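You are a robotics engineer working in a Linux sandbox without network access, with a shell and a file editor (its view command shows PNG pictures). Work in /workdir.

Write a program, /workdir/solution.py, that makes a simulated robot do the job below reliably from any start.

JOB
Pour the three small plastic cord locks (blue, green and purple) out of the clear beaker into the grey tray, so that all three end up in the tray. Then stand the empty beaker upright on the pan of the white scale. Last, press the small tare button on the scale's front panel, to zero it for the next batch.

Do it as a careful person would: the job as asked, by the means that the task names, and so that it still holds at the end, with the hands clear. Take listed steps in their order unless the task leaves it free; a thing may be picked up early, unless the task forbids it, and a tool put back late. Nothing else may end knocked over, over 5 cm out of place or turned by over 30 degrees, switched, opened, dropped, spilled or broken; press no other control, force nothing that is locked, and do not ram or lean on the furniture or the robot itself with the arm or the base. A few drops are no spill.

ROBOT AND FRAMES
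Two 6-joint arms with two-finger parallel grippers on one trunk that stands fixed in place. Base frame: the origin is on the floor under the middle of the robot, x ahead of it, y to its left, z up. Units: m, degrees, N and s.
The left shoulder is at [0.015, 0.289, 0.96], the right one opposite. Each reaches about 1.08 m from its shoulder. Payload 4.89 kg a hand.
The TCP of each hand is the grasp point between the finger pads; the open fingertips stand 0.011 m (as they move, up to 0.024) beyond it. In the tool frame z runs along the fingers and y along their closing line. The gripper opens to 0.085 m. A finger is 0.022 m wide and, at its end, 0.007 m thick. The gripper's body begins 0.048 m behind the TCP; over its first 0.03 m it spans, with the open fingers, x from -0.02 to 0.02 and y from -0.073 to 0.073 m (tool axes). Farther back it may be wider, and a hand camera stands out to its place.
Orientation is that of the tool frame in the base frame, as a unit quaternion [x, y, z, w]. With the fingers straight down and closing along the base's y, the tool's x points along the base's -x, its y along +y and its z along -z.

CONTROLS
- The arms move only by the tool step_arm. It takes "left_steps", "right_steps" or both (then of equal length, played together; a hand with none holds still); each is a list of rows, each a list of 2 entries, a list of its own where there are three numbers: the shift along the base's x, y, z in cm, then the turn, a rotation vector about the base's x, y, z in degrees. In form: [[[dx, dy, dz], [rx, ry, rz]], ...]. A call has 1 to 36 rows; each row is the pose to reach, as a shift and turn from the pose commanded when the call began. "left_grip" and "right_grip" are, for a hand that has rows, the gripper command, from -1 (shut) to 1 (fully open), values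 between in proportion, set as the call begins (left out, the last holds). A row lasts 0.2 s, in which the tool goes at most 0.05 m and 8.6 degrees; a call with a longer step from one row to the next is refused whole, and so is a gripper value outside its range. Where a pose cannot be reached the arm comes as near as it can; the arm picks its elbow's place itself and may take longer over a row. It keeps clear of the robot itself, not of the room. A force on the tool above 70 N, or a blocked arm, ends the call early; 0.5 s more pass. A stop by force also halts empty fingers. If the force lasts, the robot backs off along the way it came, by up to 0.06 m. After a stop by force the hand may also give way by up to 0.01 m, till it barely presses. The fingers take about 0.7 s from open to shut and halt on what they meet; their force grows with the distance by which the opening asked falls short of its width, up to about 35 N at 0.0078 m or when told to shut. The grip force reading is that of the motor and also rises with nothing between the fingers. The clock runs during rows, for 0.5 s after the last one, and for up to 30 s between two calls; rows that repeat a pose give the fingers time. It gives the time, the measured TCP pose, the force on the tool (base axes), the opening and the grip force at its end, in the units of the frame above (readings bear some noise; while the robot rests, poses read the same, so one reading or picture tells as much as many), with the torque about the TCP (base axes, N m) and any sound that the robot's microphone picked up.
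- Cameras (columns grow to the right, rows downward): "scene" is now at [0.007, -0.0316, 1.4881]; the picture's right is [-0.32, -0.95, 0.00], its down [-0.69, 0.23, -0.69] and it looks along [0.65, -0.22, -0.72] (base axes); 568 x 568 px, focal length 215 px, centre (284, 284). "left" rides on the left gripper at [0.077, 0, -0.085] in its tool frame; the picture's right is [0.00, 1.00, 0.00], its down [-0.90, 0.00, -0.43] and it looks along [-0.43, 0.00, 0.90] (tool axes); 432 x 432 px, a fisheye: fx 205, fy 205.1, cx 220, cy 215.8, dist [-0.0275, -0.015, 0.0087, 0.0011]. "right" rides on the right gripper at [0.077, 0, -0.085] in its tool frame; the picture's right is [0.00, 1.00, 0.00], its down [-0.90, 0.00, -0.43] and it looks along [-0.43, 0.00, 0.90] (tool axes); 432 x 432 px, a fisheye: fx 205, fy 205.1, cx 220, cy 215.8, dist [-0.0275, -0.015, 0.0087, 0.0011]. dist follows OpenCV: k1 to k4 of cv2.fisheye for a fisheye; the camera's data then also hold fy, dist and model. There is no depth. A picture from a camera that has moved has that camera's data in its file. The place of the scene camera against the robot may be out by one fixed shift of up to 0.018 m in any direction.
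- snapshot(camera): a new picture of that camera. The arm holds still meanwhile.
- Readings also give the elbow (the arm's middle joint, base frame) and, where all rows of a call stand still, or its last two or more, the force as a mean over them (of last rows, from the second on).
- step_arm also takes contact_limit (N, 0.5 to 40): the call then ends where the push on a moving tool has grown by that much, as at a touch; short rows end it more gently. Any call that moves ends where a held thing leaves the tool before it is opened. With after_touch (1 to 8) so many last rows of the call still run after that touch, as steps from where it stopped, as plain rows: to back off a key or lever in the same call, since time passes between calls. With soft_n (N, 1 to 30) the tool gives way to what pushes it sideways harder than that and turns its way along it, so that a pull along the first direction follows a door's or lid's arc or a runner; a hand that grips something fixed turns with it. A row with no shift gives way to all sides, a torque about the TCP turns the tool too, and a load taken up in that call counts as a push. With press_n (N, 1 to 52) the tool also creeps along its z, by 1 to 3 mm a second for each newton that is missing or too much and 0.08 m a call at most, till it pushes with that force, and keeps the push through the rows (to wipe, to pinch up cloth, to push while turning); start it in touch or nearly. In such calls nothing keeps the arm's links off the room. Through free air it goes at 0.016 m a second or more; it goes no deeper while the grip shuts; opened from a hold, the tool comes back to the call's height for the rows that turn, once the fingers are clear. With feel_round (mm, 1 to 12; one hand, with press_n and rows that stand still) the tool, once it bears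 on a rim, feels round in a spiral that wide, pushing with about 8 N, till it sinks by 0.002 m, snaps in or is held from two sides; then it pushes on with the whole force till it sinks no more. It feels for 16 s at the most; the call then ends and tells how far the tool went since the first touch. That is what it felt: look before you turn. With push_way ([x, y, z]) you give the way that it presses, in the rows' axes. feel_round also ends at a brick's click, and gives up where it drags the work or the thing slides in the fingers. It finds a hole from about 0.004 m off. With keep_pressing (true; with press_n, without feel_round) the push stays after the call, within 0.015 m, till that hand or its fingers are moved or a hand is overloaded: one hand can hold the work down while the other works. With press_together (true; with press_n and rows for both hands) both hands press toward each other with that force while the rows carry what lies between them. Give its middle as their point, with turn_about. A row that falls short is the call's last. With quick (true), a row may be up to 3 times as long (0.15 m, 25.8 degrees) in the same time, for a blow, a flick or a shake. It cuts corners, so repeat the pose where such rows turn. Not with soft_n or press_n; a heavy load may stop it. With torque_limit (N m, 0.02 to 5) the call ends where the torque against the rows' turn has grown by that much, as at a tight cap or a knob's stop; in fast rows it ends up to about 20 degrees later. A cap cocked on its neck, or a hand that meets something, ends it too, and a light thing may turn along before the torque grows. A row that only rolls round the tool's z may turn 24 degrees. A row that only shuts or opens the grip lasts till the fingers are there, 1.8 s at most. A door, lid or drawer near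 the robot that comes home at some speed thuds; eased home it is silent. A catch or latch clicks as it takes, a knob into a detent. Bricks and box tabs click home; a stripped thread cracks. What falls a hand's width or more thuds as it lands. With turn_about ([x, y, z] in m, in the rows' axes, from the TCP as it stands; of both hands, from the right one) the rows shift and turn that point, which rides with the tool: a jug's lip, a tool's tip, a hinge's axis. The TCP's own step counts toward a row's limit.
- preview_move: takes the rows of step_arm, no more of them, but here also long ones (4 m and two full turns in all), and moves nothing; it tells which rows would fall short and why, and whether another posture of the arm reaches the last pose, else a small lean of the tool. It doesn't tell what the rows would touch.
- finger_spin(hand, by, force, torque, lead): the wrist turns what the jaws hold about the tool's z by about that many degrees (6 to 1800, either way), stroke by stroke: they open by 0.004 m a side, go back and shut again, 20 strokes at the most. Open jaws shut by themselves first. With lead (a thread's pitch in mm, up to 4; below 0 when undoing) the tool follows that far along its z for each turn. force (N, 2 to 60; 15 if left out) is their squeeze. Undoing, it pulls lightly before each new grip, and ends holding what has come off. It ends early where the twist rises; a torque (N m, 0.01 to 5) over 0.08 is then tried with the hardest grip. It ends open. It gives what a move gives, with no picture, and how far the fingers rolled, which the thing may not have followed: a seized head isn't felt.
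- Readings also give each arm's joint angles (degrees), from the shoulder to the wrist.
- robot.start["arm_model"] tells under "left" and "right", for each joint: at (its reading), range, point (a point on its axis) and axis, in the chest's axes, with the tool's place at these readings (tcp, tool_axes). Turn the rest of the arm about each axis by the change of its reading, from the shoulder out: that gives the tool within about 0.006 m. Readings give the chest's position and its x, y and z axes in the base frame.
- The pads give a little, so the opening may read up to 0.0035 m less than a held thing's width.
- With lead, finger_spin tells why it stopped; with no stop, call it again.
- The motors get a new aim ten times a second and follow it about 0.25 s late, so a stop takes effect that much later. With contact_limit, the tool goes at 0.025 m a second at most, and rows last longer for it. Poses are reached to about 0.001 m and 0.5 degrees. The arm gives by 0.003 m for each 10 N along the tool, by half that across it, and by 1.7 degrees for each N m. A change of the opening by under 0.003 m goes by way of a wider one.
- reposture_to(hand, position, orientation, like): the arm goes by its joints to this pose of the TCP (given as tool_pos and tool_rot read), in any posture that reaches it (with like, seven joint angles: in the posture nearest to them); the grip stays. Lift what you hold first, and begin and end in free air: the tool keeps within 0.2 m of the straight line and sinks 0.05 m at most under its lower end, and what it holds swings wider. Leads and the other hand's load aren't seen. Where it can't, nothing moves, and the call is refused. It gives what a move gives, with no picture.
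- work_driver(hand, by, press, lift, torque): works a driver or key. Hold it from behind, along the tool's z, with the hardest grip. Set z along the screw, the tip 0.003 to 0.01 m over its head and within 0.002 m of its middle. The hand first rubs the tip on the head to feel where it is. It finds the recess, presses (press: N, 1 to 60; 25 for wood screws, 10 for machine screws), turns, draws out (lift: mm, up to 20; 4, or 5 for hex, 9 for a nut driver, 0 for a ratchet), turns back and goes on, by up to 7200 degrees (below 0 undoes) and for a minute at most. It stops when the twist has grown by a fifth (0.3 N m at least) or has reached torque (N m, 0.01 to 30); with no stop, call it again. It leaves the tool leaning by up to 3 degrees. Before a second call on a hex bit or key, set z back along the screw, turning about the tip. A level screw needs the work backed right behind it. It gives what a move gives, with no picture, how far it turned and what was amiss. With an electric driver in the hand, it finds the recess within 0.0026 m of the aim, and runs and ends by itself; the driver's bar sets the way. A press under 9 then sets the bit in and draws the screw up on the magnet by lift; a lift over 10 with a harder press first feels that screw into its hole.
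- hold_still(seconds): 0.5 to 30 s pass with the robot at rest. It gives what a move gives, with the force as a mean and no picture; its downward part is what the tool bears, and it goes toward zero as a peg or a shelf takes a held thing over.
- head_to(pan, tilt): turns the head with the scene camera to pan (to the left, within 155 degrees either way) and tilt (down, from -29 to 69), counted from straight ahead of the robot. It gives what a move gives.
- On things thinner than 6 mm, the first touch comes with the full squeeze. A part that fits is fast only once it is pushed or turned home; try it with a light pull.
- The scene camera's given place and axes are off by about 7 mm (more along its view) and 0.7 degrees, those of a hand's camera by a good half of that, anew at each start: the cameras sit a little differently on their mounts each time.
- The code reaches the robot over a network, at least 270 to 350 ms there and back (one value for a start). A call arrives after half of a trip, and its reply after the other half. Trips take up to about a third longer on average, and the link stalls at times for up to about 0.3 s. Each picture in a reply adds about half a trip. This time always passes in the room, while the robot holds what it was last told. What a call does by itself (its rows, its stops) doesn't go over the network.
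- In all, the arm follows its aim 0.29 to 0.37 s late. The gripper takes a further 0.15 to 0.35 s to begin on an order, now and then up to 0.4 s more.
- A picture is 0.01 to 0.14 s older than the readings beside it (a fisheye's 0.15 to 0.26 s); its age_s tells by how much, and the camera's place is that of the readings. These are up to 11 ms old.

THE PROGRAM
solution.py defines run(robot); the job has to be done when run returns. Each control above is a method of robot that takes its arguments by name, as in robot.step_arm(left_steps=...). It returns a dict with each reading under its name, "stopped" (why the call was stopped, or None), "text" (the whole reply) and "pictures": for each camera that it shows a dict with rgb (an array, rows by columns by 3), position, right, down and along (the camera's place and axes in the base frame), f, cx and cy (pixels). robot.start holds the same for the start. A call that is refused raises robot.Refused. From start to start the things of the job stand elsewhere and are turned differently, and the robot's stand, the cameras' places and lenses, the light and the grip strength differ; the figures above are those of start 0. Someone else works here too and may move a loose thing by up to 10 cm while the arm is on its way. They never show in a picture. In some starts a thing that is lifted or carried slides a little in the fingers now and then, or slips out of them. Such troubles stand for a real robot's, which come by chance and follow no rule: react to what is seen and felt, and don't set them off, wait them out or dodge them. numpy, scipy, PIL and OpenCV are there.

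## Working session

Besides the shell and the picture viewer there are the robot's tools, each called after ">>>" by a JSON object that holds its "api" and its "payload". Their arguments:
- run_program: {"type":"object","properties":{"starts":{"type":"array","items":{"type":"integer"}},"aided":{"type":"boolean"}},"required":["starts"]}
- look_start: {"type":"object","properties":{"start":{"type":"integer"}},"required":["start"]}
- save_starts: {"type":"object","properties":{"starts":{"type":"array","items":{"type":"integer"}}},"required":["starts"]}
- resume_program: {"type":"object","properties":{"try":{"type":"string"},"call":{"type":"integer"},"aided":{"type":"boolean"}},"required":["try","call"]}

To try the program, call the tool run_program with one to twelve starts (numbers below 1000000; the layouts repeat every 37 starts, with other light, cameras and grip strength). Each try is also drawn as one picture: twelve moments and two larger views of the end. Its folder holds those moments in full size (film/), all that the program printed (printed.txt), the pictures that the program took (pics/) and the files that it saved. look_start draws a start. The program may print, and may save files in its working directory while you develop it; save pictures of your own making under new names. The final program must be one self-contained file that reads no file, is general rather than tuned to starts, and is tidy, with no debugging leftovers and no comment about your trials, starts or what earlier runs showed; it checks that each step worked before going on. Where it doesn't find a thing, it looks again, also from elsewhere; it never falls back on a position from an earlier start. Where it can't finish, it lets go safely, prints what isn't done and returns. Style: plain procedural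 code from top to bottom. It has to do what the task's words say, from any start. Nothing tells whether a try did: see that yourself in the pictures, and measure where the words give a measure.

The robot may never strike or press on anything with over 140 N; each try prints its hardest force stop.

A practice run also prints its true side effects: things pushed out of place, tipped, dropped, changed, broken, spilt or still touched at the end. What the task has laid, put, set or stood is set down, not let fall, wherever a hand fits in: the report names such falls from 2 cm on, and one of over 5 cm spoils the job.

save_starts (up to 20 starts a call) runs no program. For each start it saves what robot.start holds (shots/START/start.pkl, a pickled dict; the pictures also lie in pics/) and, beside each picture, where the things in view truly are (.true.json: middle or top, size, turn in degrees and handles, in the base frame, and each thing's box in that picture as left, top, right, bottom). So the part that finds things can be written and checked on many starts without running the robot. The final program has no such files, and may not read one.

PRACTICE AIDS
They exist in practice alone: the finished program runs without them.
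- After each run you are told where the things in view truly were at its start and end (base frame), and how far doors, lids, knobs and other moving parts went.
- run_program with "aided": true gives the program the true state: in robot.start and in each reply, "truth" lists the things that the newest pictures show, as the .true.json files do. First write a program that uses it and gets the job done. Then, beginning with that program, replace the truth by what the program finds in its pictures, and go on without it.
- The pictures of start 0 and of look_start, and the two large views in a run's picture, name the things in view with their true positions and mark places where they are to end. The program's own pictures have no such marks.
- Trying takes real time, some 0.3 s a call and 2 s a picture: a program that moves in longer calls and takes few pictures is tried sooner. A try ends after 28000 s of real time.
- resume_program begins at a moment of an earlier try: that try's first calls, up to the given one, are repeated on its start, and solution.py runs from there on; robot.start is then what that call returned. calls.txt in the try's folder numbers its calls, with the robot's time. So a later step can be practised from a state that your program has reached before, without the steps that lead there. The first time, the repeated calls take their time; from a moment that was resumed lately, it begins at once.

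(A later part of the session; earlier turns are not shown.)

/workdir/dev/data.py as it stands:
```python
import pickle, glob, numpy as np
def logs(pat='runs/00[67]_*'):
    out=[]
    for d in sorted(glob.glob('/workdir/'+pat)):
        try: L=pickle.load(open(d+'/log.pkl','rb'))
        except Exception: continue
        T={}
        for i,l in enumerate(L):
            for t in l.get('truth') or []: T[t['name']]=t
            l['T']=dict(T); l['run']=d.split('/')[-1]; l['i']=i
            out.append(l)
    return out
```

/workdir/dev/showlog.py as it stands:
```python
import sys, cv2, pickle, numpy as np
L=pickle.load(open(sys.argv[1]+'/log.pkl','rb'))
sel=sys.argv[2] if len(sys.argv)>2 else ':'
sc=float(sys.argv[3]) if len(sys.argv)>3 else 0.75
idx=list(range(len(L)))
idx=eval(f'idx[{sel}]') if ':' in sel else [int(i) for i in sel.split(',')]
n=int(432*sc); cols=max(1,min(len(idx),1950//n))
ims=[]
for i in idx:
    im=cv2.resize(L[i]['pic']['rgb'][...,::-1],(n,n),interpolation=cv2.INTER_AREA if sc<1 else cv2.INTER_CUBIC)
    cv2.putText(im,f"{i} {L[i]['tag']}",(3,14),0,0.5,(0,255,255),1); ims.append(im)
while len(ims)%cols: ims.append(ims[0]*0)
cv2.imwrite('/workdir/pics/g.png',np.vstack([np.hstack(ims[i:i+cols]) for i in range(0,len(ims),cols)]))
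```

```bash
cd /workdir && cat runs/009_start24/notes.txt | cut -c1-220; ls runs/009_start24
```

```text
  t2.5 get_ready [0.4468, -0.16, 1.2183] [17.0, -5.0, 0.0, 84.0, 79.0, 90.0, 17.0] gap 0.0853 [0.2, -0.2, 0.4]   
  t7.5 turn_wrist [0.5201, -0.0198, 1.0802] [36.0, 23.0, 0.0, 71.0, -50.0, -109.0, 24.0] gap 0.0853 [-0.5, -0.3, 0.0]   
  t8.7 get_ready [0.52, -0.0205, 1.0801] [36.0, 23.0, 0.0, 71.0, -50.0, -110.0, 25.0] gap 0.0853 [0.4, 0.5, -0.7]   
pic 0 get_ready
    camera_error 1.31 [-0.0027, 0.0027, 0.0003]
    fit beaker 0.80 [0.632, 0.202, 0.0] err [2.0, 2.5]
    fit tray 0.68 [0.631, -0.039, 152.5] err [1.0, 1.0]
    fit scale 0.55 [0.961, -0.001, 8.0] err [7.0, 1.7]
  t13.0 settle_on [0.5446, 0.184, 0.9297] [51.0, 47.0, 0.0, 59.0, -26.0, -121.0, 25.0] gap 0.0853 [-0.6, -0.2, 0.4]   
pic 1 settle:grasp_beaker
    fit beaker 0.74 [0.63, 0.199, 0.0] err [0.0, 0.0]
  t15.4 grasp_beaker [0.561, 0.1836, 0.8627] [52.0, 48.0, 0.0, 79.0, 22.0, -128.0, 10.0] gap 0.0853 [0.0, 0.2, 0.1]   
pic 2 grasp_beaker
    fit beaker 0.73 [0.631, 0.2, 0.0] err [1.0, 0.5]
  t17.9 grasp_beaker [0.6306, 0.1984, 0.8408] [48.0, 55.0, 0.0, 69.0, 19.0, -124.0, 8.0] gap 0.0853 [0.2, -0.6, -0.7]   
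  t20.3 set_fingers [0.6304, 0.1983, 0.8409] [48.0, 55.0, 0.0, 69.0, 19.0, -124.0, 8.0] gap 0.068 [-0.6, 0.0, 0.2]   
  t22.7 pick_up [0.6315, 0.2007, 0.9506] [47.0, 50.0, 0.0, 55.0, -12.0, -122.0, 15.0] gap 0.068 [1.1, -0.3, 0.0]   
pic 3 pick_up
    in hand [0.003, -0.0, -0.001] tilt 10
  t24.5 pick_up [0.6315, 0.1995, 0.9501] [48.0, 57.0, 0.0, 39.0, -32.0, -125.0, 24.0] gap 0.068 [-0.5, -0.2, -0.4]   
pic 4 pick_up
    in hand [0.004, 0.001, -0.001] tilt 18
    measure_hold [0.0405, 0.0, -12.0]
  t28.8 settle_on [0.5482, 0.0018, 0.9602] [31.0, 24.0, 0.0, 88.0, -23.0, -96.0, 91.0] gap 0.068 [-0.3, -0.4, -1.0]   
pic 5 settle:pour
    in hand [0.004, 0.0, -0.001] tilt 78
    fit tray 0.56 [0.63, -0.039, 151.875] err [0.0, 1.0]
  t31.3 pour [0.6135, 0.0399, 0.8976] [31.0, 35.0, 0.0, 82.0, -13.0, -96.0, 100.0] gap 0.068 [0.2, -0.6, -1.2]   
pic 6 pour
    in hand [0.004, 0.0, -0.001] tilt 86
    still_there True 1.00
  t38.3 pour [0.6508, -0.0189, 0.9045] [24.0, 30.0, 0.0, 94.0, 6.0, -90.0, 165.0] gap 0.068 [-0.8, 0.4, -1.2]   
  t42.1 pour [0.6237, 0.0364, 0.9081] [30.0, 35.0, 0.0, 81.0, -15.0, -96.0, 110.0] gap 0.068 [0.2, -0.4, -1.2]   
  t43.9 count_locks [0.5474, 0.0031, 0.9594] [31.0, 24.0, 0.0, 88.0, -24.0, -95.0, 91.0] gap 0.068 [0.4, -0.6, -0.7]   
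pic 7 count_locks
    in hand [0.004, -0.0, -0.0] tilt 78
    fit tray 0.55 [0.63, -0.039, 151.875] err [0.0, 1.0]
    locks_in_tray {'purple', 'blue', 'green'}
  t47.8 settle_on [0.6521, -0.1002, 0.9709] [17.0, 28.0, 0.0, 80.0, -30.0, -89.0, -1.0] gap 0.068 [-0.4, 0.2, -0.9]   
pic 8 settle:stand_on_scale
    in hand [0.004, -0.001, -0.001] tilt 36
    fit scale 0.48 [0.958, 0.0, 8.0] err [4.0, 2.7]
  t50.4 stand_on_scale [0.7827, -0.0567, 0.9699] [17.0, 35.0, 0.0, 82.0, 12.0, -89.0, -0.0] gap 0.0675 [-0.8, 0.3, -0.7]   
pic 9 stand_on_scale
    in hand [0.003, -0.001, -0.0] tilt 3
  t52.5 stand_on_scale [0.858, -0.0326, 0.9686] [17.0, 51.0, 0.0, 47.0, -22.0, -90.0, -0.0] gap 0.0675 [0.5, 0.6, -1.0]   
pic 10 stand_on_scale
    in hand [0.004, -0.0, -0.001] tilt 18
    measure_hold [0.042, 0.0, -10.0]
    still_there True 1.00
  t55.2 set_down [0.9423, -0.0057, 0.9635] [17.0, 58.0, 0.0, 44.0, 2.0, -89.0, -0.0] gap 0.0675 [0.0, 0.1, -0.5]   
  t59.6 set_down [0.9439, -0.0052, 0.9063] [17.0, 61.0, 0.0, 47.0, 8.0, -89.0, -0.0] gap 0.0675 [-0.2, 0.2, 1.4]  stopped in row 18 (right hand): the force on the tool changed by as much as was asked; the 
  t60.9 set_down [0.9439, -0.0054, 0.906] [17.0, 61.0, 0.0, 46.0, 8.0, -90.0, -0.0] gap 0.0675 [1.1, 0.0, 1.4]  stopped in row 3 (right hand): the force on the tool changed by as much as was asked; the  
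  t62.5 set_fingers [0.9449, -0.0053, 0.9059] [17.0, 61.0, 0.0, 46.0, 7.0, -90.0, -0.0] gap 0.0849 [-0.2, -0.9, -0.3]   
  t64.4 let_go [0.857, -0.0323, 0.9254] [17.0, 47.0, 0.0, 71.0, 18.0, -90.0, -0.0] gap 0.0849 [0.6, 0.6, -0.1]   
    set_down True
  t66.0 stand_on_scale [0.8395, -0.0388, 0.9714] [17.0, 46.0, 0.0, 56.0, -16.0, -89.0, -0.0] gap 0.0849 [-0.4, 0.3, -0.1]   
pic 11 stand_on_scale
    stands_on_pan True
  t69.5 tare [0.6207, -0.1522, 1.0985] [12.0, 10.0, 0.0, 88.0, -26.0, -88.0, -2.0] gap 0.0849 [0.5, -0.7, -0.1]   
  t74.3 turn_wrist [0.6199, -0.15, 1.0997] [14.0, 5.0, 0.0, 100.0, 130.0, 92.0, 3.0] gap 0.0849 [-0.6, 0.3, -0.1]   
pic 12 tare
    fit tray 0.53 [0.628, -0.04, 152.5] err [-2.0, 0.0]
    fit scale 0.54 [0.953, -0.007, 7.0] err [-1.0, -4.4]
  t78.1 read_panel [0.8235, -0.0537, 0.913] [18.0, 44.0, 0.0, 76.0, 149.0, 96.0, 10.0] gap 0.0 [-1.2, 0.1, 0.7]   
pic 13 read_panel
    fit_panel 0.78 [0.952, -0.004, 8.125] err [-2.1, -1.1]
    ink_width 0.027
  t80.0 press_button [0.7962, -0.0795, 0.8805] [16.0, 42.0, 0.0, 80.0, 144.0, 93.0, 8.0] gap 0.0 [-0.3, 0.1, -0.5]   
  t82.7 press_button [0.7945, -0.0798, 0.8393] [16.0, 45.0, 0.0, 81.0, 148.0, 93.0, 8.0] gap 0.0 [-0.1, -0.5, 0.5]   
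  t86.0 press_button [0.8117, -0.0758, 0.8399] [16.0, 47.0, 0.0, 77.0, 146.0, 93.0, 7.0] gap 0.0 [-2.5, 0.4, -0.6] click stopped in row 12 (right hand): the force on the tool changed by as much as was asked; the 
  t88.1 press_button [0.7961, -0.0787, 0.8895] [16.0, 42.0, 0.0, 79.0, 143.0, 93.0, 8.0] gap 0.0 [0.1, -0.7, 0.2]   
  t89.6 read_panel [0.8221, -0.0533, 0.9118] [18.0, 44.0, 0.0, 76.0, 149.0, 95.0, 9.0] gap 0.0 [-0.2, -0.4, -0.1]   
pic 14 read_panel
    fit_panel 0.76 [0.952, -0.004, 8.0] err [-1.8, -1.4]
    ink_width 0.019
  t91.5 rise [0.8221, -0.0547, 0.9503] [18.0, 41.0, 0.0, 75.0, 145.0, 95.0, 8.0] gap 0.0 [0.3, -0.2, -0.6]   
  t94.2 withdraw [0.5513, -0.1794, 1.1009] [13.0, -6.0, 0.0, 114.0, 138.0, 92.0, 4.0] gap 0.0 [0.4, -0.1, 0.0]   
calls.txt
film
film.png
log.pkl
notes.txt
pics
printed.txt
solution.py
```

```bash
cd /workdir && python dev/showlog.py runs/009_start24 7,12 2 && grep -h "press_button" runs/00[89]_*/notes.txt | grep stopped | cut -c1-200 | awk '{print $0}' | sed -e 's/\[[^]]*\] \[[^]]*\] gap//' ; python - <<'E'
import sys; sys.path.insert(0,'dev')
from data import logs
L=logs('runs/009_start24')
for l in L[7:]:
    print(l['i'],[(t['name'],t.get('centre')) for t in l['truth'] if 'lock' in t['name'] or 'tray' in t['name']])
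E
```

```text
  t97.2 press_button  0.0001 [-1.8, -1.3, 1.6] click stopped in row 11 (right hand): the force on the tool changed by as much as 
  t93.7 press_button  0.0 [-2.0, -0.7, 0.1] click stopped in row 10 (right hand): the force on the tool changed by as much as was
  t100.5 press_button  0.0 [-1.8, 0.7, 0.1] click stopped in row 8 (right hand): the force on the tool changed by as much as was 
  t85.4 press_button  0.0 [-1.5, -0.9, -0.3] click stopped in row 10 (right hand): the force on the tool changed by as much as wa
  t89.7 press_button  0.0 [-2.3, -1.0, -0.2] click stopped in row 10 (right hand): the force on the tool changed by as much as wa
  t89.2 press_button  0.0 [-2.1, 0.8, 0.5] click stopped in row 10 (right hand): the force on the tool changed by as much as was 
  t85.1 press_button  0.0001 [-1.4, 0.6, 0.4] click stopped in row 12 (right hand): the force on the tool changed by as much as w
  t88.8 press_button  0.0 [-2.6, -0.2, -0.2] click stopped in row 10 (right hand): the force on the tool changed by as much as was
  t86.0 press_button  0.0 [-2.5, 0.4, -0.6] click stopped in row 12 (right hand): the force on the tool changed by as much as was
  t86.5 press_button  0.0 [-1.3, -1.3, 2.0] click stopped in row 11 (right hand): the force on the tool changed by as much as was
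  t87.6 press_button  0.0001 [-2.9, -0.4, 0.2] click stopped in row 10 (right hand): the force on the tool changed by as much as 
  t86.3 press_button  0.0 [-2.3, -1.1, -0.4] click stopped in row 11 (right hand): the force on the tool changed by as much as wa
  t87.3 press_button  0.0 [-2.1, 0.1, 0.6] click stopped in row 12 (right hand): the force on the tool changed by as much as was 
  t89.3 press_button  0.0 [-2.4, 0.0, 0.7] click stopped in row 10 (right hand): the force on the tool changed by as much as was 
  t88.9 press_button  0.0002 [-2.8, -1.1, -0.5] click stopped in row 12 (right hand): the force on the tool changed by as much as w
7 [('sample tray', [0.63, -0.04, 0.823]), ('cord lock', [0.59, -0.088, 0.813]), ('cord lock', [0.59, -0.071, 0.813]), ('cord lock', [0.62, -0.068, 0.81])]
8 [('sample tray', [0.63, -0.04, 0.823]), ('cord lock', [0.59, -0.088, 0.813]), ('cord lock', [0.59, -0.071, 0.813]), ('cord lock', [0.62, -0.068, 0.81])]
9 [('sample tray', [0.63, -0.04, 0.823]), ('cord lock', [0.59, -0.088, 0.813]), ('cord lock', [0.59, -0.071, 0.813]), ('cord lock', [0.62, -0.068, 0.81])]
10 [('sample tray', [0.63, -0.04, 0.823]), ('cord lock', [0.59, -0.088, 0.813]), ('cord lock', [0.59, -0.071, 0.813]), ('cord lock', [0.62, -0.068, 0.81])]
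11 [('sample tray', [0.63, -0.04, 0.823]), ('cord lock', [0.59, -0.088, 0.813]), ('cord lock', [0.59, -0.071, 0.813]), ('cord lock', [0.62, -0.068, 0.81])]
12 [('sample tray', [0.63, -0.04, 0.823]), ('cord lock', [0.59, -0.088, 0.813]), ('cord lock', [0.59, -0.071, 0.813]), ('cord lock', [0.62, -0.068, 0.81])]
13 [('sample tray', [0.63, -0.04, 0.823]), ('cord lock', [0.59, -0.088, 0.813]), ('cord lock', [0.59, -0.071, 0.813]), ('cord lock', [0.62, -0.068, 0.81])]
14 [('sample tray', [0.63, -0.04, 0.823]), ('cord lock', [0.59, -0.088, 0.813]), ('cord lock', [0.59, -0.071, 0.813]), ('cord lock', [0.62, -0.068, 0.81])]
```

View /workdir/pics/g.png

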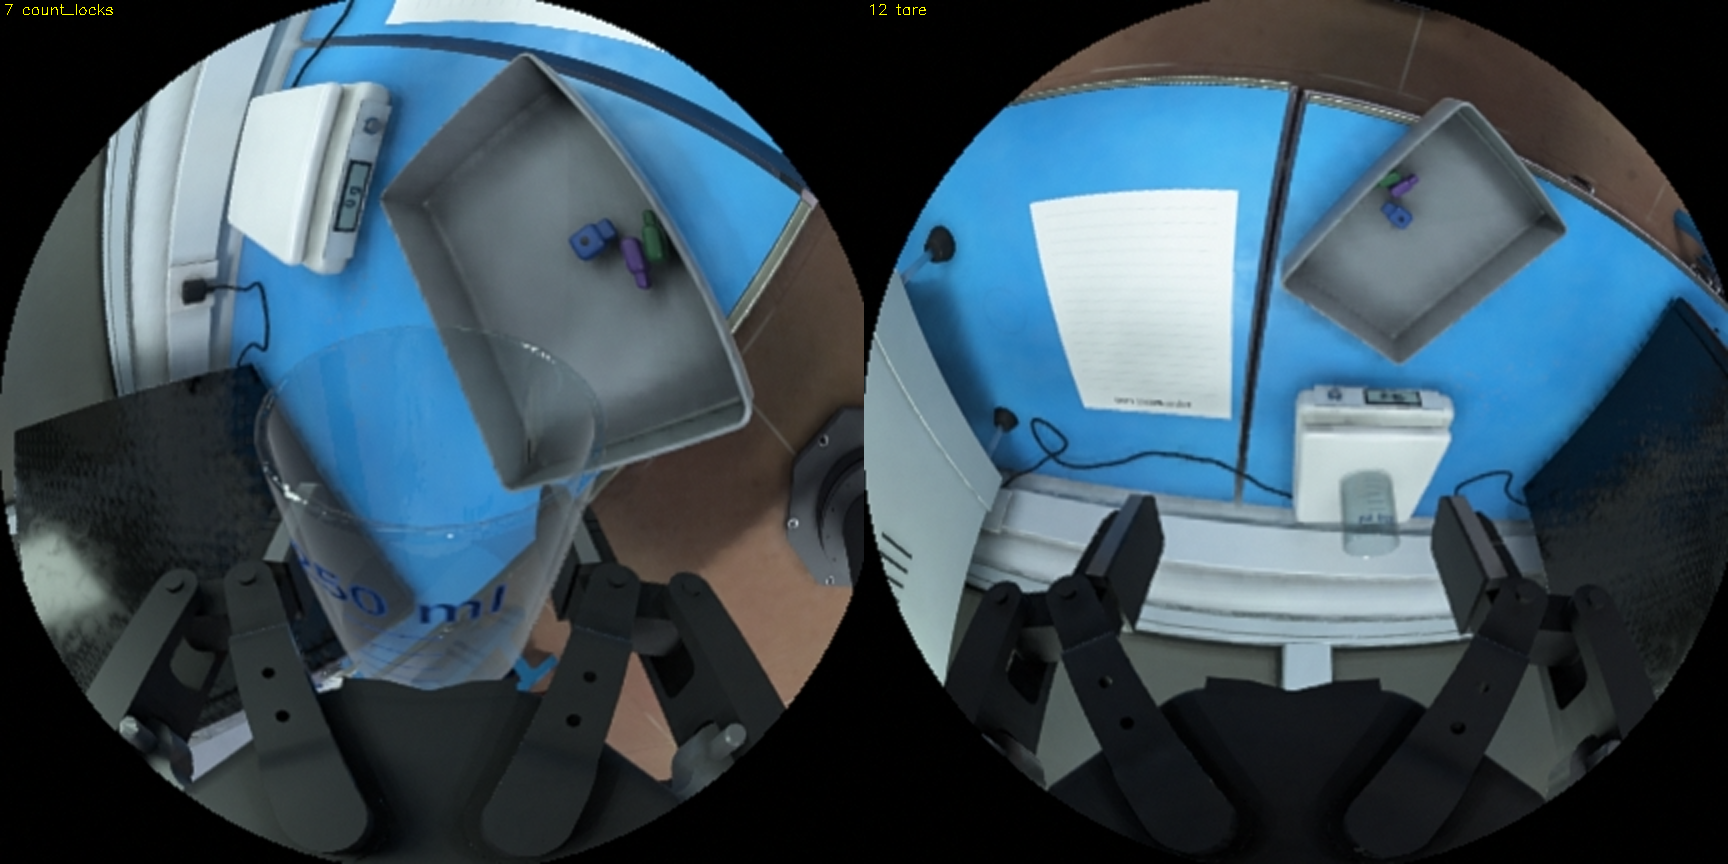

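>>> {"api": "run_program", "payload": {"starts": [0,3,12,13,15,31,32,33,34,35,36,23], "aided": true}}

```text
start 0: the program ran to its end; ended at 97 s after 48 calls; force stops 0; side effects: none; picture: runs/010_start0/film.png
truly, at the start (base frame, m): beaker middle [0.63, 0.099, 0.845], turned -90.0 degrees; sample tray middle [0.644, -0.137, 0.823], turned -166.0 degrees; cord lock middle [0.612, 0.1, 0.809], turned -92.0 degrees; cord lock middle [0.63, 0.1, 0.809], turned -90.0 degrees; cord lock middle [0.648, 0.1, 0.809], turned -88.0 degrees; parts scale pan top [0.959, -0.102, 0.864], turned -82.0 degrees; computer power button middle [0.558, 0.268, 0.923], slid to -0.0 (shut 0.0, open 0.003); computer middle [0.788, 0.31, 1.012], turned -90.0 degrees
truly, at the end (base frame, m): beaker middle [0.936, -0.104, 0.909], turned -96.0 degrees; sample tray middle [0.644, -0.137, 0.823], turned -166.0 degrees; cord lock middle [0.564, -0.161, 0.81], turned 100.0 degrees; cord lock middle [0.636, -0.179, 0.81], turned -162.0 degrees; cord lock middle [0.62, -0.158, 0.81], turned 109.0 degrees; parts scale pan top [0.959, -0.102, 0.864], turned -82.0 degrees; computer power button middle [0.558, 0.268, 0.923], slid to -0.0 (shut 0.0, open 0.003); log sheet middle [0.78, -0.4, 0.8]; pull tester up button middle [0.614, 0.597, 0.954], slid to -0.0 (shut 0.0, open 0.003); pull tester stop button middle [0.594, 0.597, 0.923], slid to -0.0 (shut 0.0, open 0.003)
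truly, parts that move: computer power button slides from 0 (shut) to 3 (open) mm: -0 at the start, -0 to -0 on the way, -0 at the end; pull tester up button slides from 0 (shut) to 3 (open) mm: -0 at the start, -0 to -0 on the way, -0 at the end; pull tester stop button slides from 0 (shut) to 3 (open) mm: -0 at the start, -0 to -0 on the way, -0 at the end; parts scale tare button slides from 0 (shut) to 3 (open) mm: -0 at the start, -0 to 2.6 on the way, -0 at the end; computer bench fourth door turns from 0 (shut) to 100 (open) degrees: 0 at the start, 0 to 0 on the way, 0 at the end
Done: the cord locks are in the tray, the beaker stands on the scale and the scale reads zero.
pics 15 cpu 4

start 3: the program ran to its end; ended at 108 s after 58 calls; force stops 0; side effects: none; picture: runs/010_start3/film.png
truly, at the start (base frame, m): beaker middle [0.68, 0.099, 0.845], turned -90.0 degrees; sample tray middle [0.707, -0.161, 0.822], turned -81.0 degrees; cord lock middle [0.662, 0.1, 0.809], turned -92.0 degrees; cord lock middle [0.68, 0.1, 0.809], turned -90.0 degrees; parts scale pan top [1.009, -0.102, 0.864], turned -82.0 degrees; computer power button middle [0.608, 0.268, 0.923], slid to -0.0 (shut 0.0, open 0.003)
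truly, at the end (base frame, m): beaker middle [0.993, -0.103, 0.909], turned -97.0 degrees; sample tray middle [0.707, -0.161, 0.822], turned -81.0 degrees; cord lock middle [0.703, -0.22, 0.812], turned -146.0 degrees; cord lock middle [0.669, -0.195, 0.812], turned 30.0 degrees; parts scale pan top [1.009, -0.102, 0.864], turned -82.0 degrees; computer power button middle [0.608, 0.268, 0.923], slid to -0.0 (shut 0.0, open 0.003)
truly, parts that move: computer power button slides from 0 (shut) to 3 (open) mm: -0 at the start, -0 to -0 on the way, -0 at the end; parts scale tare button slides from 0 (shut) to 3 (open) mm: -0 at the start, -0 to 2.7 on the way, -0 at the end; computer bench fourth door turns from 0 (shut) to 100 (open) degrees: 0 at the start, 0 to 0 on the way, 0 at the end
MOVED beaker pic 3 search_bench [0.023, 0.007, 0.0] -7.0
Done: the cord locks are in the tray, the beaker stands on the scale and the scale reads zero.
pics 18 cpu 4

start 12: the program ran to its end; ended at 93 s after 48 calls; force stops 0; side effects: none; picture: runs/010_start12/film.png
truly, at the start (base frame, m): beaker middle [0.58, 0.149, 0.845], turned -90.0 degrees; sample tray middle [0.609, -0.091, 0.822], turned 108.0 degrees; cord lock middle [0.562, 0.15, 0.809], turned -92.0 degrees; cord lock middle [0.58, 0.15, 0.809], turned -90.0 degrees; cord lock middle [0.598, 0.15, 0.809], turned -88.0 degrees; parts scale pan top [0.909, -0.052, 0.864], turned -82.0 degrees; computer power button middle [0.508, 0.318, 0.923], slid to -0.0 (shut 0.0, open 0.003); computer middle [0.738, 0.36, 1.012], turned -90.0 degrees
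truly, at the end (base frame, m): beaker middle [0.887, -0.056, 0.909], turned -92.0 degrees; sample tray middle [0.609, -0.091, 0.822], turned 108.0 degrees; cord lock middle [0.563, -0.119, 0.809], turned 140.0 degrees; cord lock middle [0.607, -0.118, 0.812], turned 27.0 degrees; cord lock middle [0.588, -0.102, 0.809], turned -24.0 degrees; parts scale pan top [0.909, -0.052, 0.864], turned -82.0 degrees; computer power button middle [0.508, 0.318, 0.923], slid to -0.0 (shut 0.0, open 0.003); log sheet middle [0.73, -0.35, 0.8]; pull tester up button middle [0.564, 0.647, 0.954], slid to -0.0 (shut 0.0, open 0.003); computer middle [0.738, 0.36, 1.012], turned -90.0 degrees
truly, parts that move: computer power button slides from 0 (shut) to 3 (open) mm: -0 at the start, -0 to -0 on the way, -0 at the end; pull tester up button slides from 0 (shut) to 3 (open) mm: -0 at the start, -0 to -0 on the way, -0 at the end; parts scale tare button slides from 0 (shut) to 3 (open) mm: -0 at the start, -0 to 2.6 on the way, -0 at the end; computer bench fourth door turns from 0 (shut) to 100 (open) degrees: 0 at the start, 0 to 0 on the way, 0 at the end
Done: the cord locks are in the tray, the beaker stands on the scale and the scale reads zero.
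pics 15 cpu 4

start 13: the program ran to its end; ended at 135 s after 74 calls; force stops 0; side effects: none; picture: runs/010_start13/film.png
truly, at the start (base frame, m): beaker middle [0.68, 0.149, 0.845], turned -90.0 degrees; sample tray middle [0.698, -0.088, 0.823], turned -22.0 degrees; cord lock middle [0.662, 0.15, 0.809], turned -92.0 degrees; cord lock middle [0.68, 0.15, 0.809], turned -90.0 degrees; cord lock middle [0.698, 0.15, 0.809], turned -88.0 degrees; parts scale pan top [1.009, -0.052, 0.864], turned -82.0 degrees; computer power button middle [0.608, 0.318, 0.923], slid to -0.0 (shut 0.0, open 0.003); computer middle [0.838, 0.36, 1.012], turned -90.0 degrees
truly, at the end (base frame, m): beaker middle [0.997, -0.058, 0.909], turned -94.0 degrees; sample tray middle [0.698, -0.088, 0.823], turned -22.0 degrees; cord lock middle [0.635, -0.125, 0.813], turned 117.0 degrees; cord lock middle [0.716, -0.139, 0.813], turned -151.0 degrees; cord lock middle [0.669, -0.103, 0.81], turned 171.0 degrees; parts scale pan top [1.009, -0.052, 0.864], turned -82.0 degrees; computer power button middle [0.608, 0.318, 0.923], slid to -0.0 (shut 0.0, open 0.003); log sheet middle [0.83, -0.35, 0.8]
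truly, parts that move: computer power button slides from 0 (shut) to 3 (open) mm: -0 at the start, -0 to -0 on the way, -0 at the end; parts scale tare button slides from 0 (shut) to 3 (open) mm: -0 at the start, -0 to 2.6 on the way, -0 at the end; computer bench fourth door turns from 0 (shut) to 100 (open) degrees: 0 at the start, 0 to 0 on the way, 0 at the end
MOVED beaker pic 3 search_bench [-0.002, -0.007, 0.0] -4.0
Done: the cord locks are in the tray, the beaker stands on the scale and the scale reads zero.
pics 22 cpu 4

start 15: the program ran to its end; ended at 94 s after 48 calls; force stops 0; side effects: none; picture: runs/010_start15/film.png
truly, at the start (base frame, m): beaker middle [0.58, 0.149, 0.845], turned -90.0 degrees; sample tray middle [0.582, -0.071, 0.823], turned -34.0 degrees; cord lock middle [0.562, 0.15, 0.809], turned -92.0 degrees; cord lock middle [0.58, 0.15, 0.809], turned -90.0 degrees; cord lock middle [0.598, 0.15, 0.809], turned -88.0 degrees; parts scale pan top [0.909, -0.052, 0.864], turned -82.0 degrees; computer power button middle [0.508, 0.318, 0.923], slid to -0.0 (shut 0.0, open 0.003); computer middle [0.738, 0.36, 1.012], turned -90.0 degrees
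truly, at the end (base frame, m): beaker middle [0.887, -0.057, 0.909], turned -82.0 degrees; sample tray middle [0.582, -0.071, 0.823], turned -34.0 degrees; cord lock middle [0.594, -0.13, 0.813], turned -160.0 degrees; cord lock middle [0.539, -0.113, 0.813], turned 135.0 degrees; cord lock middle [0.566, -0.105, 0.81], turned -77.0 degrees; parts scale pan top [0.909, -0.052, 0.864], turned -82.0 degrees; computer power button middle [0.508, 0.318, 0.923], slid to -0.0 (shut 0.0, open 0.003); log sheet middle [0.73, -0.35, 0.8]; pull tester up button middle [0.564, 0.647, 0.954], slid to -0.0 (shut 0.0, open 0.003); computer middle [0.738, 0.36, 1.012], turned -90.0 degrees
truly, parts that move: computer power button slides from 0 (shut) to 3 (open) mm: -0 at the start, -0 to -0 on the way, -0 at the end; pull tester up button slides from 0 (shut) to 3 (open) mm: -0 at the start, -0 to -0 on the way, -0 at the end; computer bench fourth door turns from 0 (shut) to 100 (open) degrees: 0 at the start, 0 to 0 on the way, 0 at the end; parts scale tare button slides from 0 (shut) to 3 (open) mm: -0 at the start, -0 to 2.7 on the way, -0 at the end
Done: the cord locks are in the tray, the beaker stands on the scale and the scale reads zero.
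pics 15 cpu 4

start 31: the program ran to its end; ended at 93 s after 48 calls; force stops 0; side effects: none; picture: runs/010_start31/film.png
truly, at the start (base frame, m): beaker middle [0.68, 0.199, 0.845], turned -90.0 degrees; sample tray middle [0.687, -0.025, 0.823], turned 17.0 degrees; cord lock middle [0.662, 0.2, 0.809], turned -92.0 degrees; cord lock middle [0.68, 0.2, 0.809], turned -90.0 degrees; cord lock middle [0.698, 0.2, 0.809], turned -88.0 degrees; parts scale pan top [1.009, -0.002, 0.864], turned -82.0 degrees; computer power button middle [0.608, 0.368, 0.923], slid to -0.0 (shut 0.0, open 0.003); computer middle [0.838, 0.41, 1.012], turned -90.0 degrees; log sheet middle [0.83, -0.3, 0.8]
truly, at the end (base frame, m): beaker middle [0.987, -0.009, 0.909], turned -91.0 degrees; sample tray middle [0.687, -0.025, 0.823], turned 17.0 degrees; cord lock middle [0.611, -0.102, 0.81], turned -55.0 degrees; cord lock middle [0.694, -0.077, 0.81], turned -72.0 degrees; cord lock middle [0.66, -0.085, 0.81], turned 69.0 degrees; parts scale pan top [1.009, -0.002, 0.864], turned -82.0 degrees; computer power button middle [0.608, 0.368, 0.923], slid to -0.0 (shut 0.0, open 0.003); log sheet middle [0.83, -0.3, 0.8]
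truly, parts that move: computer power button slides from 0 (shut) to 3 (open) mm: -0 at the start, -0 to -0 on the way, -0 at the end; parts scale tare button slides from 0 (shut) to 3 (open) mm: -0 at the start, -0 to 2.6 on the way, -0 at the end; computer bench fourth door turns from 0 (shut) to 100 (open) degrees: 0 at the start, 0 to 0 on the way, 0 at the end
Done: the cord locks are in the tray, the beaker stands on the scale and the scale reads zero.
pics 15 cpu 4

start 32: the program ran to its end; ended at 97 s after 48 calls; force stops 0; side effects: none; picture: runs/010_start32/film.png
truly, at the start (base frame, m): beaker middle [0.63, 0.199, 0.845], turned -90.0 degrees; sample tray middle [0.651, -0.054, 0.822], turned 70.0 degrees; cord lock middle [0.612, 0.2, 0.809], turned -92.0 degrees; cord lock middle [0.63, 0.2, 0.809], turned -90.0 degrees; cord lock middle [0.648, 0.2, 0.809], turned -88.0 degrees; parts scale pan top [0.959, -0.002, 0.864], turned -82.0 degrees; computer power button middle [0.558, 0.368, 0.923], slid to -0.0 (shut 0.0, open 0.003); computer middle [0.788, 0.41, 1.012], turned -90.0 degrees
truly, at the end (base frame, m): beaker middle [0.939, -0.01, 0.909], turned -88.0 degrees; sample tray middle [0.651, -0.054, 0.822], turned 70.0 degrees; cord lock middle [0.604, -0.132, 0.812], turned -103.0 degrees; cord lock middle [0.67, -0.16, 0.809], turned 162.0 degrees; cord lock middle [0.64, -0.086, 0.809], turned 160.0 degrees; parts scale pan top [0.959, -0.002, 0.864], turned -82.0 degrees; computer power button middle [0.558, 0.368, 0.923], slid to -0.0 (shut 0.0, open 0.003); log sheet middle [0.78, -0.3, 0.8]
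truly, parts that move: computer power button slides from 0 (shut) to 3 (open) mm: -0 at the start, -0 to -0 on the way, -0 at the end; parts scale tare button slides from 0 (shut) to 3 (open) mm: -0 at the start, -0 to 2.6 on the way, -0 at the end; computer bench fourth door turns from 0 (shut) to 100 (open) degrees: 0 at the start, 0 to 0 on the way, 0 at the end
Done: the cord locks are in the tray, the beaker stands on the scale and the scale reads zero.
pics 15 cpu 4

start 33: the program ran to its end; ended at 93 s after 48 calls; force stops 0; side effects: none; picture: runs/010_start33/film.png
truly, at the start (base frame, m): beaker middle [0.63, 0.149, 0.845], turned -90.0 degrees; sample tray middle [0.661, -0.11, 0.822], turned 170.0 degrees; cord lock middle [0.612, 0.15, 0.809], turned -92.0 degrees; cord lock middle [0.63, 0.15, 0.809], turned -90.0 degrees; cord lock middle [0.648, 0.15, 0.809], turned -88.0 degrees; parts scale pan top [0.959, -0.052, 0.864], turned -82.0 degrees; computer power button middle [0.558, 0.318, 0.923], slid to -0.0 (shut 0.0, open 0.003); computer middle [0.788, 0.36, 1.012], turned -90.0 degrees
truly, at the end (base frame, m): beaker middle [0.936, -0.061, 0.909], turned -93.0 degrees; sample tray middle [0.661, -0.11, 0.822], turned 170.0 degrees; cord lock middle [0.59, -0.153, 0.812], turned -118.0 degrees; cord lock middle [0.636, -0.164, 0.809], turned -94.0 degrees; cord lock middle [0.663, -0.151, 0.809], turned 130.0 degrees; parts scale pan top [0.959, -0.052, 0.864], turned -82.0 degrees; computer power button middle [0.558, 0.318, 0.923], slid to -0.0 (shut 0.0, open 0.003); log sheet middle [0.78, -0.35, 0.8]
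truly, parts that move: computer power button slides from 0 (shut) to 3 (open) mm: -0 at the start, -0 to -0 on the way, -0 at the end; parts scale tare button slides from 0 (shut) to 3 (open) mm: -0 at the start, -0 to 2.5 on the way, -0 at the end; computer bench fourth door turns from 0 (shut) to 100 (open) degrees: 0 at the start, 0 to 0 on the way, 0 at the end
Done: the cord locks are in the tray, the beaker stands on the scale and the scale reads zero.
pics 15 cpu 4

start 34: the program ran to its end; ended at 96 s after 48 calls; force stops 0; side effects: none; picture: runs/010_start34/film.png
truly, at the start (base frame, m): beaker middle [0.68, 0.149, 0.845], turned -90.0 degrees; sample tray middle [0.691, -0.085, 0.823], turned 170.0 degrees; cord lock middle [0.662, 0.15, 0.809], turned -92.0 degrees; cord lock middle [0.68, 0.15, 0.809], turned -90.0 degrees; cord lock middle [0.698, 0.15, 0.809], turned -88.0 degrees; parts scale pan top [1.009, -0.052, 0.864], turned -82.0 degrees; computer power button middle [0.608, 0.318, 0.923], slid to -0.0 (shut 0.0, open 0.003); computer middle [0.838, 0.36, 1.012], turned -90.0 degrees; log sheet middle [0.83, -0.35, 0.8]
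truly, at the end (base frame, m): beaker middle [0.988, -0.055, 0.909], turned -93.0 degrees; sample tray middle [0.691, -0.085, 0.823], turned 170.0 degrees; cord lock middle [0.687, -0.141, 0.81], turned 50.0 degrees; cord lock middle [0.656, -0.106, 0.81], turned 162.0 degrees; cord lock middle [0.667, -0.132, 0.813], turned 38.0 degrees; parts scale pan top [1.009, -0.052, 0.864], turned -82.0 degrees; computer power button middle [0.608, 0.318, 0.923], slid to -0.0 (shut 0.0, open 0.003); log sheet middle [0.83, -0.35, 0.8]
truly, parts that move: computer power button slides from 0 (shut) to 3 (open) mm: -0 at the start, -0 to -0 on the way, -0 at the end; parts scale tare button slides from 0 (shut) to 3 (open) mm: -0 at the start, -0 to 2.3 on the way, -0 at the end; computer bench fourth door turns from 0 (shut) to 100 (open) degrees: 0 at the start, 0 to 0 on the way, 0 at the end
Done: the cord locks are in the tray, the beaker stands on the scale and the scale reads zero.
pics 15 cpu 4

start 35: the program ran to its end; ended at 93 s after 48 calls; force stops 0; side effects: none; picture: runs/010_start35/film.png
truly, at the start (base frame, m): beaker middle [0.58, 0.149, 0.845], turned -90.0 degrees; sample tray middle [0.579, -0.072, 0.823], turned 63.0 degrees; cord lock middle [0.562, 0.15, 0.809], turned -92.0 degrees; cord lock middle [0.58, 0.15, 0.809], turned -90.0 degrees; cord lock middle [0.598, 0.15, 0.809], turned -88.0 degrees; parts scale pan top [0.909, -0.052, 0.864], turned -82.0 degrees; computer power button middle [0.508, 0.318, 0.923], slid to -0.0 (shut 0.0, open 0.003); computer middle [0.738, 0.36, 1.012], turned -90.0 degrees
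truly, at the end (base frame, m): beaker middle [0.891, -0.053, 0.909], turned -91.0 degrees; sample tray middle [0.579, -0.072, 0.823], turned 63.0 degrees; cord lock middle [0.61, -0.133, 0.81], turned -19.0 degrees; cord lock middle [0.573, -0.085, 0.81], turned 68.0 degrees; cord lock middle [0.617, -0.076, 0.81], turned 137.0 degrees; parts scale pan top [0.909, -0.052, 0.864], turned -82.0 degrees; computer power button middle [0.508, 0.318, 0.923], slid to -0.0 (shut 0.0, open 0.003); log sheet middle [0.73, -0.35, 0.8]; pull tester up button middle [0.564, 0.647, 0.954], slid to -0.0 (shut 0.0, open 0.003); computer middle [0.738, 0.36, 1.012], turned -90.0 degrees
truly, parts that move: computer power button slides from 0 (shut) to 3 (open) mm: -0 at the start, -0 to -0 on the way, -0 at the end; parts scale tare button slides from 0 (shut) to 3 (open) mm: -0 at the start, -0 to 2.7 on the way, -0 at the end; computer bench fourth door turns from 0 (shut) to 100 (open) degrees: 0 at the start, 0 to 0 on the way, 0 at the end; pull tester up button slides from 0 (shut) to 3 (open) mm: -0 at the start, -0 to -0 on the way, -0 at the end
Done: the cord locks are in the tray, the beaker stands on the scale and the scale reads zero.
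pics 15 cpu 4

start 36: the program ran to its end; ended at 95 s after 48 calls; force stops 0; side effects: none; picture: runs/010_start36/film.png
truly, at the start (base frame, m): beaker middle [0.63, 0.149, 0.845], turned -90.0 degrees; sample tray middle [0.674, -0.104, 0.822], turned 94.0 degrees; cord lock middle [0.612, 0.15, 0.809], turned -92.0 degrees; cord lock middle [0.63, 0.15, 0.809], turned -90.0 degrees; cord lock middle [0.648, 0.15, 0.809], turned -88.0 degrees; parts scale pan top [0.959, -0.052, 0.864], turned -82.0 degrees; computer power button middle [0.558, 0.318, 0.923], slid to -0.0 (shut 0.0, open 0.003); computer middle [0.788, 0.36, 1.012], turned -90.0 degrees
truly, at the end (base frame, m): beaker middle [0.942, -0.055, 0.909], turned -88.0 degrees; sample tray middle [0.674, -0.104, 0.822], turned 94.0 degrees; cord lock middle [0.636, -0.147, 0.809], turned 150.0 degrees; cord lock middle [0.663, -0.127, 0.809], turned 90.0 degrees; cord lock middle [0.699, -0.126, 0.812], turned -51.0 degrees; parts scale pan top [0.959, -0.052, 0.864], turned -82.0 degrees; computer power button middle [0.558, 0.318, 0.923], slid to -0.0 (shut 0.0, open 0.003); log sheet middle [0.78, -0.35, 0.8]
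truly, parts that move: computer power button slides from 0 (shut) to 3 (open) mm: -0 at the start, -0 to -0 on the way, -0 at the end; parts scale tare button slides from 0 (shut) to 3 (open) mm: -0 at the start, -0 to 2.6 on the way, -0 at the end; computer bench fourth door turns from 0 (shut) to 100 (open) degrees: 0 at the start, 0 to 0 on the way, 0 at the end
Done: the cord locks are in the tray, the beaker stands on the scale and the scale reads zero.
pics 15 cpu 4

start 23: the program ran to its end; ended at 96 s after 48 calls; force stops 0; side effects: none; picture: runs/010_start23/film.png
truly, at the start (base frame, m): beaker middle [0.68, 0.199, 0.845], turned -90.0 degrees; sample tray middle [0.727, -0.023, 0.822], turned 89.0 degrees; cord lock middle [0.662, 0.2, 0.809], turned -92.0 degrees; parts scale pan top [1.009, -0.002, 0.864], turned -82.0 degrees; computer power button middle [0.608, 0.368, 0.923], slid to -0.0 (shut 0.0, open 0.003); computer middle [0.838, 0.41, 1.012], turned -90.0 degrees
truly, at the end (base frame, m): beaker middle [0.991, -0.008, 0.909], turned -86.0 degrees; sample tray middle [0.727, -0.023, 0.822], turned 89.0 degrees; cord lock middle [0.711, -0.088, 0.809], turned -67.0 degrees; cord lock middle [0.705, -0.058, 0.812], turned 177.0 degrees; cord lock middle [0.708, -0.041, 0.809], turned -15.0 degrees; parts scale pan top [1.009, -0.002, 0.864], turned -82.0 degrees; computer power button middle [0.608, 0.368, 0.923], slid to -0.0 (shut 0.0, open 0.003); log sheet middle [0.83, -0.3, 0.8]
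truly, parts that move: computer power button slides from 0 (shut) to 3 (open) mm: -0 at the start, -0 to -0 on the way, -0 at the end; parts scale tare button slides from 0 (shut) to 3 (open) mm: -0 at the start, -0 to 2.6 on the way, -0 at the end; computer bench fourth door turns from 0 (shut) to 100 (open) degrees: 0 at the start, 0 to 0 on the way, 0 at the end
Done: the cord locks are in the tray, the beaker stands on the scale and the scale reads zero.
pics 15 cpu 4
```

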